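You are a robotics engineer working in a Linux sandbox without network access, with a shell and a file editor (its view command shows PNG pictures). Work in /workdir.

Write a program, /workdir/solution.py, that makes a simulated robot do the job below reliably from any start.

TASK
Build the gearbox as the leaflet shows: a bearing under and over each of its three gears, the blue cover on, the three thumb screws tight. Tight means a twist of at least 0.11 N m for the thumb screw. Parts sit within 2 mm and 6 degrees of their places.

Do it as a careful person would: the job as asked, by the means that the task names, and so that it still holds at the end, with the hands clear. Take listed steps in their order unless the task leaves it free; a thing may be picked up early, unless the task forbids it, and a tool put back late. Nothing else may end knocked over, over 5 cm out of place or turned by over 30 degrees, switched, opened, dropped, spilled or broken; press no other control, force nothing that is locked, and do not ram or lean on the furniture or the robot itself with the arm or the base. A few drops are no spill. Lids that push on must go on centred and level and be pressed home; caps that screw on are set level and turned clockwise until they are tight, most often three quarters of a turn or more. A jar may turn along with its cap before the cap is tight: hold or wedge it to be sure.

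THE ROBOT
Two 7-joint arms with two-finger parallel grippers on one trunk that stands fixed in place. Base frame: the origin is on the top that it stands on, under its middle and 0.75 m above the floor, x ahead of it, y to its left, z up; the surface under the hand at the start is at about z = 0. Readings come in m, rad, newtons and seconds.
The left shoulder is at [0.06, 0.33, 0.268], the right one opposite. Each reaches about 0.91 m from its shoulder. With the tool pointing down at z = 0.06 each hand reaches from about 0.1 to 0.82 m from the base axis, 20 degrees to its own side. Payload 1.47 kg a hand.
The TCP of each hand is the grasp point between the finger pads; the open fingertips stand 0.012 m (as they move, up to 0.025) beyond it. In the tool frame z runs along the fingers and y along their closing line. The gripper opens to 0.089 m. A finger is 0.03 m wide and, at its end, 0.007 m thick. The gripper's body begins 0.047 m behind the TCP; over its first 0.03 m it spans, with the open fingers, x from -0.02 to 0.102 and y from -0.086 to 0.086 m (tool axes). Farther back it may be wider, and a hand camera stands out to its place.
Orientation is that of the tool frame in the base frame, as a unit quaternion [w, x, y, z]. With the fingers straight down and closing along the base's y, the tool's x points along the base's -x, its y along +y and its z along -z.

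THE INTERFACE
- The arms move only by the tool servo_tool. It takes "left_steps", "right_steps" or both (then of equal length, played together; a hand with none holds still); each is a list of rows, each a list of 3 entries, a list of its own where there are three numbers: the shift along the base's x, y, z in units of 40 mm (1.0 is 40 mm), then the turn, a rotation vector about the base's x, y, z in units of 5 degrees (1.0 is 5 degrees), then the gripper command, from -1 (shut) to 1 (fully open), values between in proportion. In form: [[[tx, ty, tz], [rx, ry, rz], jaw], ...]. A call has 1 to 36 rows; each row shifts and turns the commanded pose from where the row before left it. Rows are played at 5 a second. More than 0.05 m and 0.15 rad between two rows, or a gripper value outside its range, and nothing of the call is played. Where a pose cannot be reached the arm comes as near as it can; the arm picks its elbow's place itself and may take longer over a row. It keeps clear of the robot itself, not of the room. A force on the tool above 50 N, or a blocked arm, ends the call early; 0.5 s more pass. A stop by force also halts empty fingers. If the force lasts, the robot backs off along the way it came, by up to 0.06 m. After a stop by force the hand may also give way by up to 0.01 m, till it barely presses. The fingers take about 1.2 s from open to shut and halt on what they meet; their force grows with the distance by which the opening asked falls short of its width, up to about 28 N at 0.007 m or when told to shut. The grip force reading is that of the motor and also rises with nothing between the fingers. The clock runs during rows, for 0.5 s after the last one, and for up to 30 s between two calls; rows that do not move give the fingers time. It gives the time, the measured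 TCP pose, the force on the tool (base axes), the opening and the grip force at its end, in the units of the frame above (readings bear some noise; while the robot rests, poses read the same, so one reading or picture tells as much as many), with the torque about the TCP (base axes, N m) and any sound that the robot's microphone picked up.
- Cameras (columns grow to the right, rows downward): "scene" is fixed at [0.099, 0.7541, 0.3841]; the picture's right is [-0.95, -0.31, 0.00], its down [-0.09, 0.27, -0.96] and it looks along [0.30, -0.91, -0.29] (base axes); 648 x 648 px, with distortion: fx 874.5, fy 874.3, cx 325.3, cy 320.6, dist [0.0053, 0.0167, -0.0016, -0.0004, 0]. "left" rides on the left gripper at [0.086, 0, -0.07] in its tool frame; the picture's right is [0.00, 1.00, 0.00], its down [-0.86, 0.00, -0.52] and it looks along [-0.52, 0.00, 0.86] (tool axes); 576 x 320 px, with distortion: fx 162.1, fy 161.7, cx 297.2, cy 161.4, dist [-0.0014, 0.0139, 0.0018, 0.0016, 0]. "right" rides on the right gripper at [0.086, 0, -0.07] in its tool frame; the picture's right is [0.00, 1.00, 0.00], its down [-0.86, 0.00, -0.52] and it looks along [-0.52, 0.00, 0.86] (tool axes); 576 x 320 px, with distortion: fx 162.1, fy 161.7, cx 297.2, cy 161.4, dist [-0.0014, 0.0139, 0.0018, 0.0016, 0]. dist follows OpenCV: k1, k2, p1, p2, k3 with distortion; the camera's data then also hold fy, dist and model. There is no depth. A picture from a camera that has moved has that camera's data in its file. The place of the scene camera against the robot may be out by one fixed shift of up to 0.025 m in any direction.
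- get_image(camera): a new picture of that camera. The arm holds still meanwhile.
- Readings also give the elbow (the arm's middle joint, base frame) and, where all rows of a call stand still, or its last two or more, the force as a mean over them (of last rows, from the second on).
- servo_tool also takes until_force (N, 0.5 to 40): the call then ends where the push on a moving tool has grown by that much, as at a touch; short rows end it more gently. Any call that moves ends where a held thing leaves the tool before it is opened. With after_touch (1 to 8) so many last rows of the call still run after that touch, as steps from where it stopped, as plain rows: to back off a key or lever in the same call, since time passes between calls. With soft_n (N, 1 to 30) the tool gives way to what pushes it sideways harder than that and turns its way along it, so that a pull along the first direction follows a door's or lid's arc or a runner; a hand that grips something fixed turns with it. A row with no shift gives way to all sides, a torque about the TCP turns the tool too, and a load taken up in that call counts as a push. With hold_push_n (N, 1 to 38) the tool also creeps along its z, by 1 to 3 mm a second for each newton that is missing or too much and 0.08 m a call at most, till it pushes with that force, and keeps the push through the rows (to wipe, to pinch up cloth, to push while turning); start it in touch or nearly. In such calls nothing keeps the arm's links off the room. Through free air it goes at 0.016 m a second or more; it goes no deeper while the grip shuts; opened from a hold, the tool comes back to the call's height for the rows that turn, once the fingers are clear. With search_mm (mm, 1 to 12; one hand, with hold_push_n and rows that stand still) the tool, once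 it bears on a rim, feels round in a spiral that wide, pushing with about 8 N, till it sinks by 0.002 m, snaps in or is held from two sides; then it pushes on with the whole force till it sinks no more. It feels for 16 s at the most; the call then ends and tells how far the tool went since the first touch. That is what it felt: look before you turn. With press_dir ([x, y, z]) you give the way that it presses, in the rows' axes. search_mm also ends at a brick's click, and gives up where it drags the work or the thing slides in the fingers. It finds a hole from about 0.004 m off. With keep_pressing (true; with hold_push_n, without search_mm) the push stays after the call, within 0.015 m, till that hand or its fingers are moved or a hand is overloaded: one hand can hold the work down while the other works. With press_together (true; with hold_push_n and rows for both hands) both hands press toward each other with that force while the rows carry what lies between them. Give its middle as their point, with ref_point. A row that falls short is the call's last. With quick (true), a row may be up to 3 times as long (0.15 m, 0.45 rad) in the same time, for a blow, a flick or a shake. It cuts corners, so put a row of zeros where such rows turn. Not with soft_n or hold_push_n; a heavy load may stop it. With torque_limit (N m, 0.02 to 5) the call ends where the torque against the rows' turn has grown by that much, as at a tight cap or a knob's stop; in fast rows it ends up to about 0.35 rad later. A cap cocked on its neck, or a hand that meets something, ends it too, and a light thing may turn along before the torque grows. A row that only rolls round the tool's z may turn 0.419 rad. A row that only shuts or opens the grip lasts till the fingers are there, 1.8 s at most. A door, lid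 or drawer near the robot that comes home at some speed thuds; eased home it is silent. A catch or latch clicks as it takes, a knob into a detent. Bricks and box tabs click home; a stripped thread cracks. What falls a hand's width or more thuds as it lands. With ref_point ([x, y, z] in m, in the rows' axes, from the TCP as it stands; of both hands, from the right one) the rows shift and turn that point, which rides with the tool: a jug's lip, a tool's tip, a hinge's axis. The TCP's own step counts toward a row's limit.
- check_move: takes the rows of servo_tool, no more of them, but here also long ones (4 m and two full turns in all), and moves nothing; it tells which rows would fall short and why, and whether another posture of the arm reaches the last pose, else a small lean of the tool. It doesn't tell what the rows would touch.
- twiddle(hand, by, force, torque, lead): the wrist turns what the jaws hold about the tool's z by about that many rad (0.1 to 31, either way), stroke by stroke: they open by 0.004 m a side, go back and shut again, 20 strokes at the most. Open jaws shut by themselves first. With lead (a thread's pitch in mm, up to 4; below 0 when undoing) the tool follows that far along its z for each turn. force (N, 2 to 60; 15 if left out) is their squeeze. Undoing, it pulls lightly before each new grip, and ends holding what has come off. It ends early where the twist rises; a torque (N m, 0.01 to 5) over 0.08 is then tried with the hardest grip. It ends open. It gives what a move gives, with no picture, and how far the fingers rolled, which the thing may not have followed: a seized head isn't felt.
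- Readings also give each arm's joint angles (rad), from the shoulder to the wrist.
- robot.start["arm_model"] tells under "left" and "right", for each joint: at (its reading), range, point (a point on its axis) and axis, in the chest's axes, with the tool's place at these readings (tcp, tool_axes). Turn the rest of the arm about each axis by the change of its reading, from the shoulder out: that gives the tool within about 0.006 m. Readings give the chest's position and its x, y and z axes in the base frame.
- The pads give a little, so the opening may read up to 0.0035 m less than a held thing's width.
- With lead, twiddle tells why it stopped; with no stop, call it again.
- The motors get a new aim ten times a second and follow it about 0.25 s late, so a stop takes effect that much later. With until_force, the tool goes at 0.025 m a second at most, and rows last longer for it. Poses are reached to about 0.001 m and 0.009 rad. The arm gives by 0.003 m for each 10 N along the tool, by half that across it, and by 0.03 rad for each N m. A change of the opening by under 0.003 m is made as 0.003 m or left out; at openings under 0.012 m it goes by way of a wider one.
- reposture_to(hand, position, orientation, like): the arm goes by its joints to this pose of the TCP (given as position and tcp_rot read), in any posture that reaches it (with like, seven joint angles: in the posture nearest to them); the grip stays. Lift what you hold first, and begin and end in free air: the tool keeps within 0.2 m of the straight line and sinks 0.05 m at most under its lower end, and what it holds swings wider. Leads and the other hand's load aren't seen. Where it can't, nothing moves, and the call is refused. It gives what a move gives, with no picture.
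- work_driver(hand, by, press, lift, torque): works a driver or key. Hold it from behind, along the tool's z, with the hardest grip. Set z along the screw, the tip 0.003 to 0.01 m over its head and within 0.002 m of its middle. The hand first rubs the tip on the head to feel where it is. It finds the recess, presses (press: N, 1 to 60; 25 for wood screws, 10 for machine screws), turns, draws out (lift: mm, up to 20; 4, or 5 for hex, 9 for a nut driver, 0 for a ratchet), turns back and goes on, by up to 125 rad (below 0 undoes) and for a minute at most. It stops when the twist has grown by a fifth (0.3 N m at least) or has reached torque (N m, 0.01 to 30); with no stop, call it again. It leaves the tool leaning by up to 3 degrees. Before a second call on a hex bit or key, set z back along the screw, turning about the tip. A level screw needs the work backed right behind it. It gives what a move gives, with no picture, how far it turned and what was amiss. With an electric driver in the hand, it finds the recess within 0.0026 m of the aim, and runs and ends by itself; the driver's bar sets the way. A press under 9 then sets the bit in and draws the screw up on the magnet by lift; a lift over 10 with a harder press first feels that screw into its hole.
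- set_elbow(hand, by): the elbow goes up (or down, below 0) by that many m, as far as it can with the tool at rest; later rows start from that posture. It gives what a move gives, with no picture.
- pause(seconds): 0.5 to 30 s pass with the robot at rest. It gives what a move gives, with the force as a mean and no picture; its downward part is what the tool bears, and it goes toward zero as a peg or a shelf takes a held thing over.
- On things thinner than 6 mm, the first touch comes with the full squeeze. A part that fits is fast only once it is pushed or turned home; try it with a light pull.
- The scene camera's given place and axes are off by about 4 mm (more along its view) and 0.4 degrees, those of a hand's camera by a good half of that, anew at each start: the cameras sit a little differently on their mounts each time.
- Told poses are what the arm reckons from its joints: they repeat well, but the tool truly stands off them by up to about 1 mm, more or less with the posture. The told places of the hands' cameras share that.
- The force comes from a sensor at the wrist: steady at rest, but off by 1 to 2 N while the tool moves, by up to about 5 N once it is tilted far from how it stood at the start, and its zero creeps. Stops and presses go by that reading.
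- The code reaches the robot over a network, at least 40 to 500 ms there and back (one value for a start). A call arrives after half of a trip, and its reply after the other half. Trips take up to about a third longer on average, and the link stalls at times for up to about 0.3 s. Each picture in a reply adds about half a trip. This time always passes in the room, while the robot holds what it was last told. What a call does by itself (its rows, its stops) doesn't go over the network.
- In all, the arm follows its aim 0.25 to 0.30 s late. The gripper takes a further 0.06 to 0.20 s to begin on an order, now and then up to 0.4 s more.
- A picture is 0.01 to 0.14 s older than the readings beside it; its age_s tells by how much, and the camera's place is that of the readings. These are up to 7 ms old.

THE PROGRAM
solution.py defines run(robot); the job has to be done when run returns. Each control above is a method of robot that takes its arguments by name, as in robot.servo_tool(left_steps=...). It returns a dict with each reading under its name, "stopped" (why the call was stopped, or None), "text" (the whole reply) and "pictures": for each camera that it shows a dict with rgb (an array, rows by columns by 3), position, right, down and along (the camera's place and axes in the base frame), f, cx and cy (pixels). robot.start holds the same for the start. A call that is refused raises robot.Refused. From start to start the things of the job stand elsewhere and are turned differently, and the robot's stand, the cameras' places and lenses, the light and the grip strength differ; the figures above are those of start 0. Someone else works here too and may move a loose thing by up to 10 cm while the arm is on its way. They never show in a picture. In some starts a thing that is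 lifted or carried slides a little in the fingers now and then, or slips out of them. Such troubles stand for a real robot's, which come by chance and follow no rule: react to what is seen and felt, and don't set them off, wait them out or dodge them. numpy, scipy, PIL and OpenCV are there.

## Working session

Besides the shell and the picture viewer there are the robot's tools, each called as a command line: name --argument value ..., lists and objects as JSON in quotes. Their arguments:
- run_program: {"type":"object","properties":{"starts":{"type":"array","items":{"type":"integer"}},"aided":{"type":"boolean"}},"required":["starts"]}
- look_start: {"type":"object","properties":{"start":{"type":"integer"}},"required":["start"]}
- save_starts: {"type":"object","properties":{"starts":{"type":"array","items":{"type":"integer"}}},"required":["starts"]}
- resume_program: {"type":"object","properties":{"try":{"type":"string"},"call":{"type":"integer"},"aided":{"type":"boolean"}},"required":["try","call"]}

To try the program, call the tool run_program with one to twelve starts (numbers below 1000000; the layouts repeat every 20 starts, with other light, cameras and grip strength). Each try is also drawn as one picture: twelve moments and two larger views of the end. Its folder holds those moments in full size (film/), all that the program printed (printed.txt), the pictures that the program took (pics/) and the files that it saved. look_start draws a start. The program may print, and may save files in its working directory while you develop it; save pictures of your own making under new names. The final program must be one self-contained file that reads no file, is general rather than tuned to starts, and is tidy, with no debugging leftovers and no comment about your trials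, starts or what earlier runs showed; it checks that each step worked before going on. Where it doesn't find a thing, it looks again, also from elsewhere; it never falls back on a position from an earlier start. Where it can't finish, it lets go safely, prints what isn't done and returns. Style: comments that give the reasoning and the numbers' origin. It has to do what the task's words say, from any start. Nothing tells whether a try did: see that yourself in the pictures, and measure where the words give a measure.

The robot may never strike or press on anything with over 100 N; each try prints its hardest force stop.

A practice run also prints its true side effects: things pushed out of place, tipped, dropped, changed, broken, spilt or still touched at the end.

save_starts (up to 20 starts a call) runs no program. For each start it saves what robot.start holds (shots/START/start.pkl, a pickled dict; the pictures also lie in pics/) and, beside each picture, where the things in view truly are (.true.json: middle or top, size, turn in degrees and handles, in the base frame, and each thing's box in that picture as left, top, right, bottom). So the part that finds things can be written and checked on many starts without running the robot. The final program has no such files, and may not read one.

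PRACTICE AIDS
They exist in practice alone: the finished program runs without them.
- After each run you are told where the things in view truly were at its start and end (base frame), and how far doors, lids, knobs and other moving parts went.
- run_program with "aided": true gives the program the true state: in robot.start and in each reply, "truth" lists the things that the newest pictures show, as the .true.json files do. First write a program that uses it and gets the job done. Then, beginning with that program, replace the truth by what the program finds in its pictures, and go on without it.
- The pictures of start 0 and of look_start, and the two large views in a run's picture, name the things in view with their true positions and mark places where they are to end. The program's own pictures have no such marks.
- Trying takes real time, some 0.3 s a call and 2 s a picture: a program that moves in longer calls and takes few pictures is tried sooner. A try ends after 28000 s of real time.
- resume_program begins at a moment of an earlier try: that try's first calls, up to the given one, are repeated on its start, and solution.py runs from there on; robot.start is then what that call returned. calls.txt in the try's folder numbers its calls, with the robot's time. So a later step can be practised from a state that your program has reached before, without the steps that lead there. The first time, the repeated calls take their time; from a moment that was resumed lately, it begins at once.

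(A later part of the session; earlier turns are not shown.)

View /workdir/view/lower_4xx_b.png

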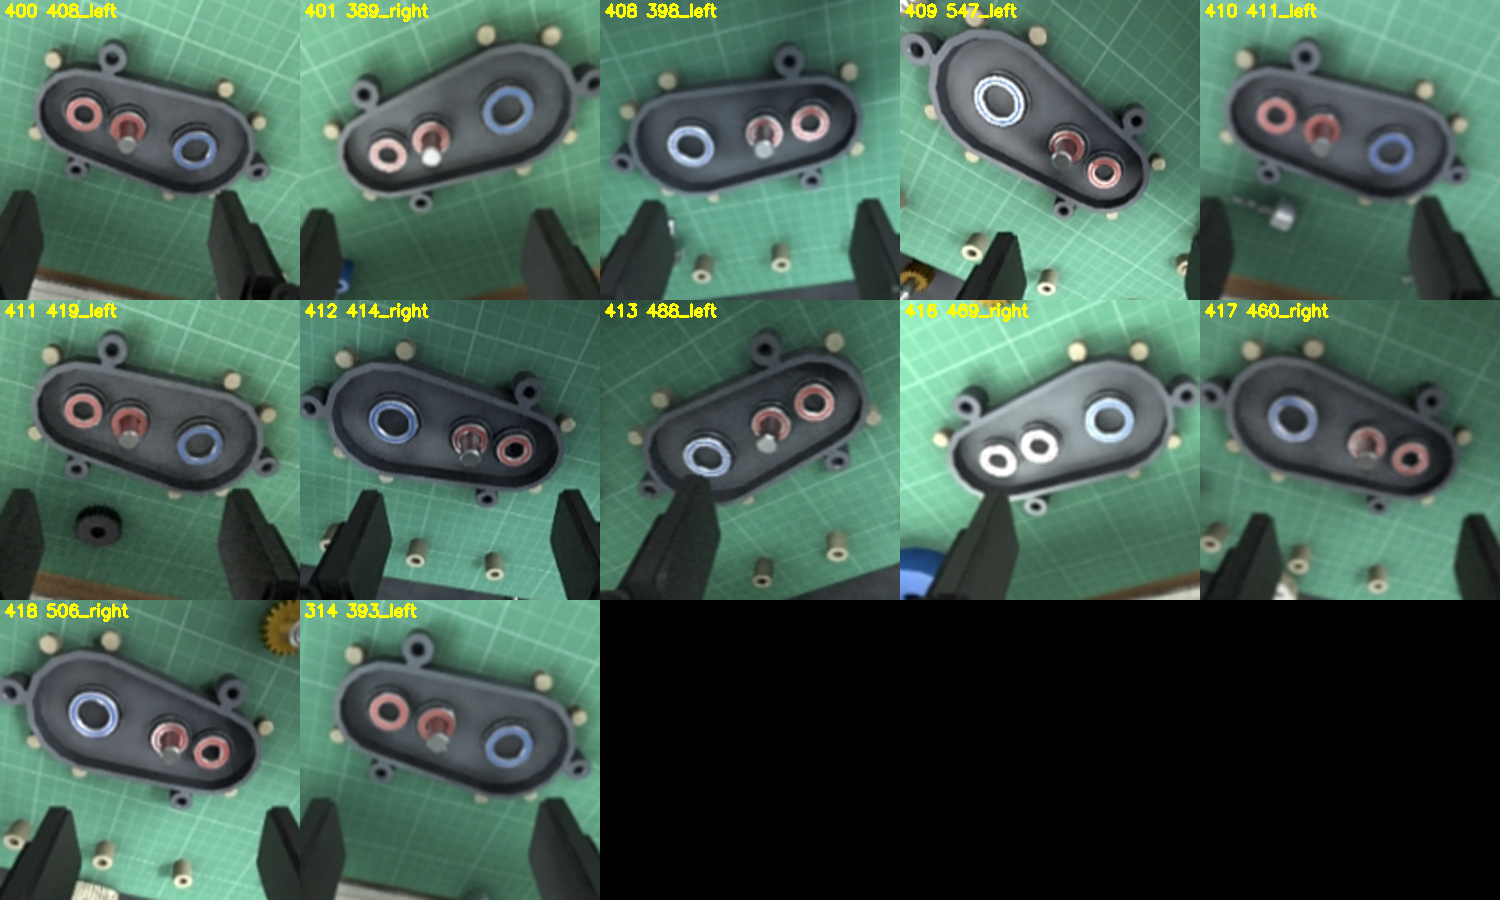

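```bash
cd /workdir; cmp solution.py runs/041_start419/solution.py && echo "same file as tested"; grep -n -E "^(import|from) " solution.py; grep -n -E "open\(|pickle|np\.load|imread|imwrite|truth|time\.sleep|os\." solution.py; echo ---; sed -n 1,32p solution.py; echo ---; grep -n "print(" solution.py; echo ---; grep -n -E "#" solution.py | sed -E 's/^([0-9]+):.*# /\1 /' | cut -c1-130; python3 -m pyflakes solution.py 2>&1 | head
```

```text
same file as tested
11:import copy
12:import functools
13:import itertools
15:import cv2
16:import numpy as np
17:from scipy import ndimage
18:from scipy.spatial import ConvexHull
19:from scipy.spatial.transform import Rotation
---
"""Builds the gearbox in the order of its leaflet.

The cutting mat on the parts board carries a 10 mm grid.  Every hand picture is registered to
that grid, so the camera, the hand and the parts are all known in one frame, the board's, free
of the errors of the camera mount and of the arm.  Parts are found by fitting their outlines
to several pictures.  They are put in by feel, and each is checked in place before the next.

Lengths are in mm and angles in degrees.  The board's frame has its origin under the board's
middle at table level, x toward the leaflet, y to the robot's left and z up.
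"""
import copy
import functools
import itertools

import cv2
import numpy as np
from scipy import ndimage
from scipy.spatial import ConvexHull
from scipy.spatial.transform import Rotation

X, Y, Z = np.eye(3)
HAND_DOWN = np.diag([-1.0, 1.0, -1.0])  # fingers down, closing along y, camera toward -x


class Setback(Exception):
    """An attempt did not work out; the step may be tried again."""


class Stuck(Exception):
    """The job cannot be carried on."""


---
2042:            print("Out of place again:", step.what)
2087:            print("Trying again:", setback)
2159:            print("Trying again:", setback)
2209:        print("Giving up:", trouble)
2211:        print("The gearbox is built, and its three screws are tight.")
2213:        print("Not in place:", ", ".join(step.what for step in ALL_STEPS if step not in bench.done) or "nothing")
2214:        print("Not tight:", ", ".join(step.what for step in SCREW_STEPS if step not in tight))
---
22 fingers down, closing along y, camera toward -x
33 ------------------------------------------------------------------------------- geometry
118 lenient at first, so that a poor start does not lock in
129 --------------------------------------------------------------- the kit and the gripper
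130 All sizes are those of the kit itself, measured against the mat's grid.
132 height of the board's top
139 where a bearing rests on its post
183 Points just under its outer and its inner surface.
212 The line of sight is inside this cylinder from `enter` to `leave`.
324 --------------------------------------------------------------------------------- vision
348 remap takes 32767 a side at most
368 1 where nothing is in the way
370 things that may hide others
371 their edges, by direction
372 0 where the picture shows such an edge
374 In the logarithm an edge is as strong in shade as in light; 25 keeps grain in the
375 darkest parts from counting as edges.
377 Changes of hue count for more than changes of brightness, which glints and shadows make too.
383 Edge directions as doubled angles: length 1 on a clear edge and 0 on an even surface.
521 Three samples a third of a gear tooth apart smooth the teeth away.
583 ------------------------------------------------------------------------------- the room
590 hand poses in which taking it did not work
591 bearings toward which it has been dragged
616 What is fixed to the board: the posts with their pins, the pegs round the housing and the rims
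617 of its pockets, three sleeves and three rings.
636 The leaflet leans back from a foot 20 mm behind the board; there is a bin to the left
637 and a wall to the right.
681 -------------------------------------------------------------------------------- the arms
684 mm kept from everything on the way, beside and below
685 less the gap, this still clears a top shaft that stands on the board
762 the robot's base as seen from the board
763 by how much the arm's own reckoning is out just here
764 the part of that which a touch has shown
765 the opening last asked for
766 the Thing in the fingers, with its pose in the tool frame
767 the Grip that holds it
768 the opening at which the fingers closed on it
773 both feet and the trunk
781 against a clockwise turn, seen from above
792 bolts there look like parts
835 most likely down to a thinner stretch
950 something may have been put in the way
956 The arm trails its rows by 0.3 s; a repeated pose lets it catch up at the corners.
988 ---------------------------------------------------------------------- finding the parts
1050 most parts lie low, but of a polished shaft only the top shows
1072 in portions, to spare memory
1082 So near the spot, moving the shape only shifts its outline in the picture.
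1149 a third of its top
1161 parts score 0.5 to 0.8, and the best chance likenesses about 0.35
1162 from afar, a dark part on a dark ground scores no better than those
1163 a bare post or gear scores up to 0.55 as a bearing, one with a bearing on it over 0.65
1188 Clear cases first: once they are blanked out, the faint ones have less to compete with.
1189 Most parts lie in the open, but one that fell may lie on or against something.
1190 What is missing from the whole bench has to be somewhere, so there the faintest trace counts.
1198 what lies on a known thing may not stand out from it
1210 What a better guess has explained no longer counts for this one.
1217 ---------------------------------------------------------------------------------- grips
1218 Grips, poses and plans are ranked by costs on one scale: changing arms costs 1, a tight fit of
1219 the fingers 2, a grip that has failed before 4, and a pose at the edge of an arm's reach 8.
1236 below 12 mm the gripper opens wide first
1239 The stretches by which each part can be taken: width between the pads, from, to.  The pads
1240 close on a gear's pitch circle.
1260 A pitched hand wants a longer hold, but a bearing that lies flat offers only half its height.
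1271 Where there is no room beside a part that lies or stands on edge, there may be at its ends.
1291 it does not come straight down
1305 the wrist's bend lies 247 mm behind the TCP
1308 Depending on how they are turned, the robot holds the wrist up to 175 mm off the other arm's
1309 foot, and the hand up to 80 mm off either foot and 95 mm off the trunk.
1316 ------------------------------------------------------------------------------ the bench
1318 an opening at which the fingers hide little of the picture
1319 Stations from which each camera, 200 mm up, sees a strip 200 by 400 mm: a far lane on the arm's
1320 own side, and a lane near the robot on the other side, where this arm need not fold up.
1335 the Things that lie about
1336 the Steps whose parts are in their places
1337 where a part was last missed
1338 whether there has been a mishap since the built parts were last checked
1339 free places that have been used, not to try the same one over and over
1340 how many parts even the widest search has not turned up
1400 What turns along with the wrist is the mount's error; the rest is that of the board's place.
1403 no picture is a grid square out
1534 A chance likeness does not come back in new pictures; another pose has to do better.
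1568 ------------------------------------------------------------------------------- handling
1638 the pads lie on flat faces
1650 unless it is gone from here by the end
1707 its head is the heavy end: it lies, or stands on that
1709 upside down, it is turned over in two goes
1717 it is let go lying, or, if it is a disc, tipped so that it falls flat
1740 the fingers themselves keep off the mat
1775 if need be, just as it lies
1802 How deep it would run into something on the way, and how crowded it is at the end.
1832 A lying shaft is taken at its upper end with a corner of the pads, so that the hand leans one way
1833 as it picks the shaft up and the other way as it stands it down.
1840 it is shorter than the pads are wide, so it needs a pedestal
1862 Most parts slip straight in.  A light push lets a chamfer guide one; the spiral finds a seat farther off.
1880 no farther, or a finger's corner may rest on the cover
1886 -------------------------------------------------------------------------------- the job
1909 bearings are 7 mm high, gears 10 mm
1910 a screw's tip on the thread's start, and screwed home
1911 an M4 thread; the twist in N m that the task asks for
1912 A lying screw is taken by the head with a corner of the pads, and the hand then swings by 90 degrees.
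1914 The pads need 4 mm of a bearing, so they land on the pocket's rim 1 mm before it is home.
1918 off the pads' middle, so that their corners clear the wall
1930 With 9 mm of it in the cover's hole, a screw is guided well enough to drop onto its thread.
1935 Scores between those of a part in its seat and those of the empty seat.
1967 too little of a screw shows between the pads
1971 a round part need only be upright
1980 it has left the pads, and they may have closed on a shaft: that has to stay
1998 the fingers go down on both sides of a shaft
2070 The touch tells that a part went all the way in; pictures tell that it has stayed there.
2091 The pads reach 6 mm down a head that is home, and over the whole of one that is still loose.
2146 The 6.4 turns down to the cover take more than one call of twiddle.  A good margin over the
2147 noise of the reading is tried for first, but a weak gripper may not hold that much.
2155 it has jammed on the way down: back off by a turn
python3.13: No module named pyflakes
```

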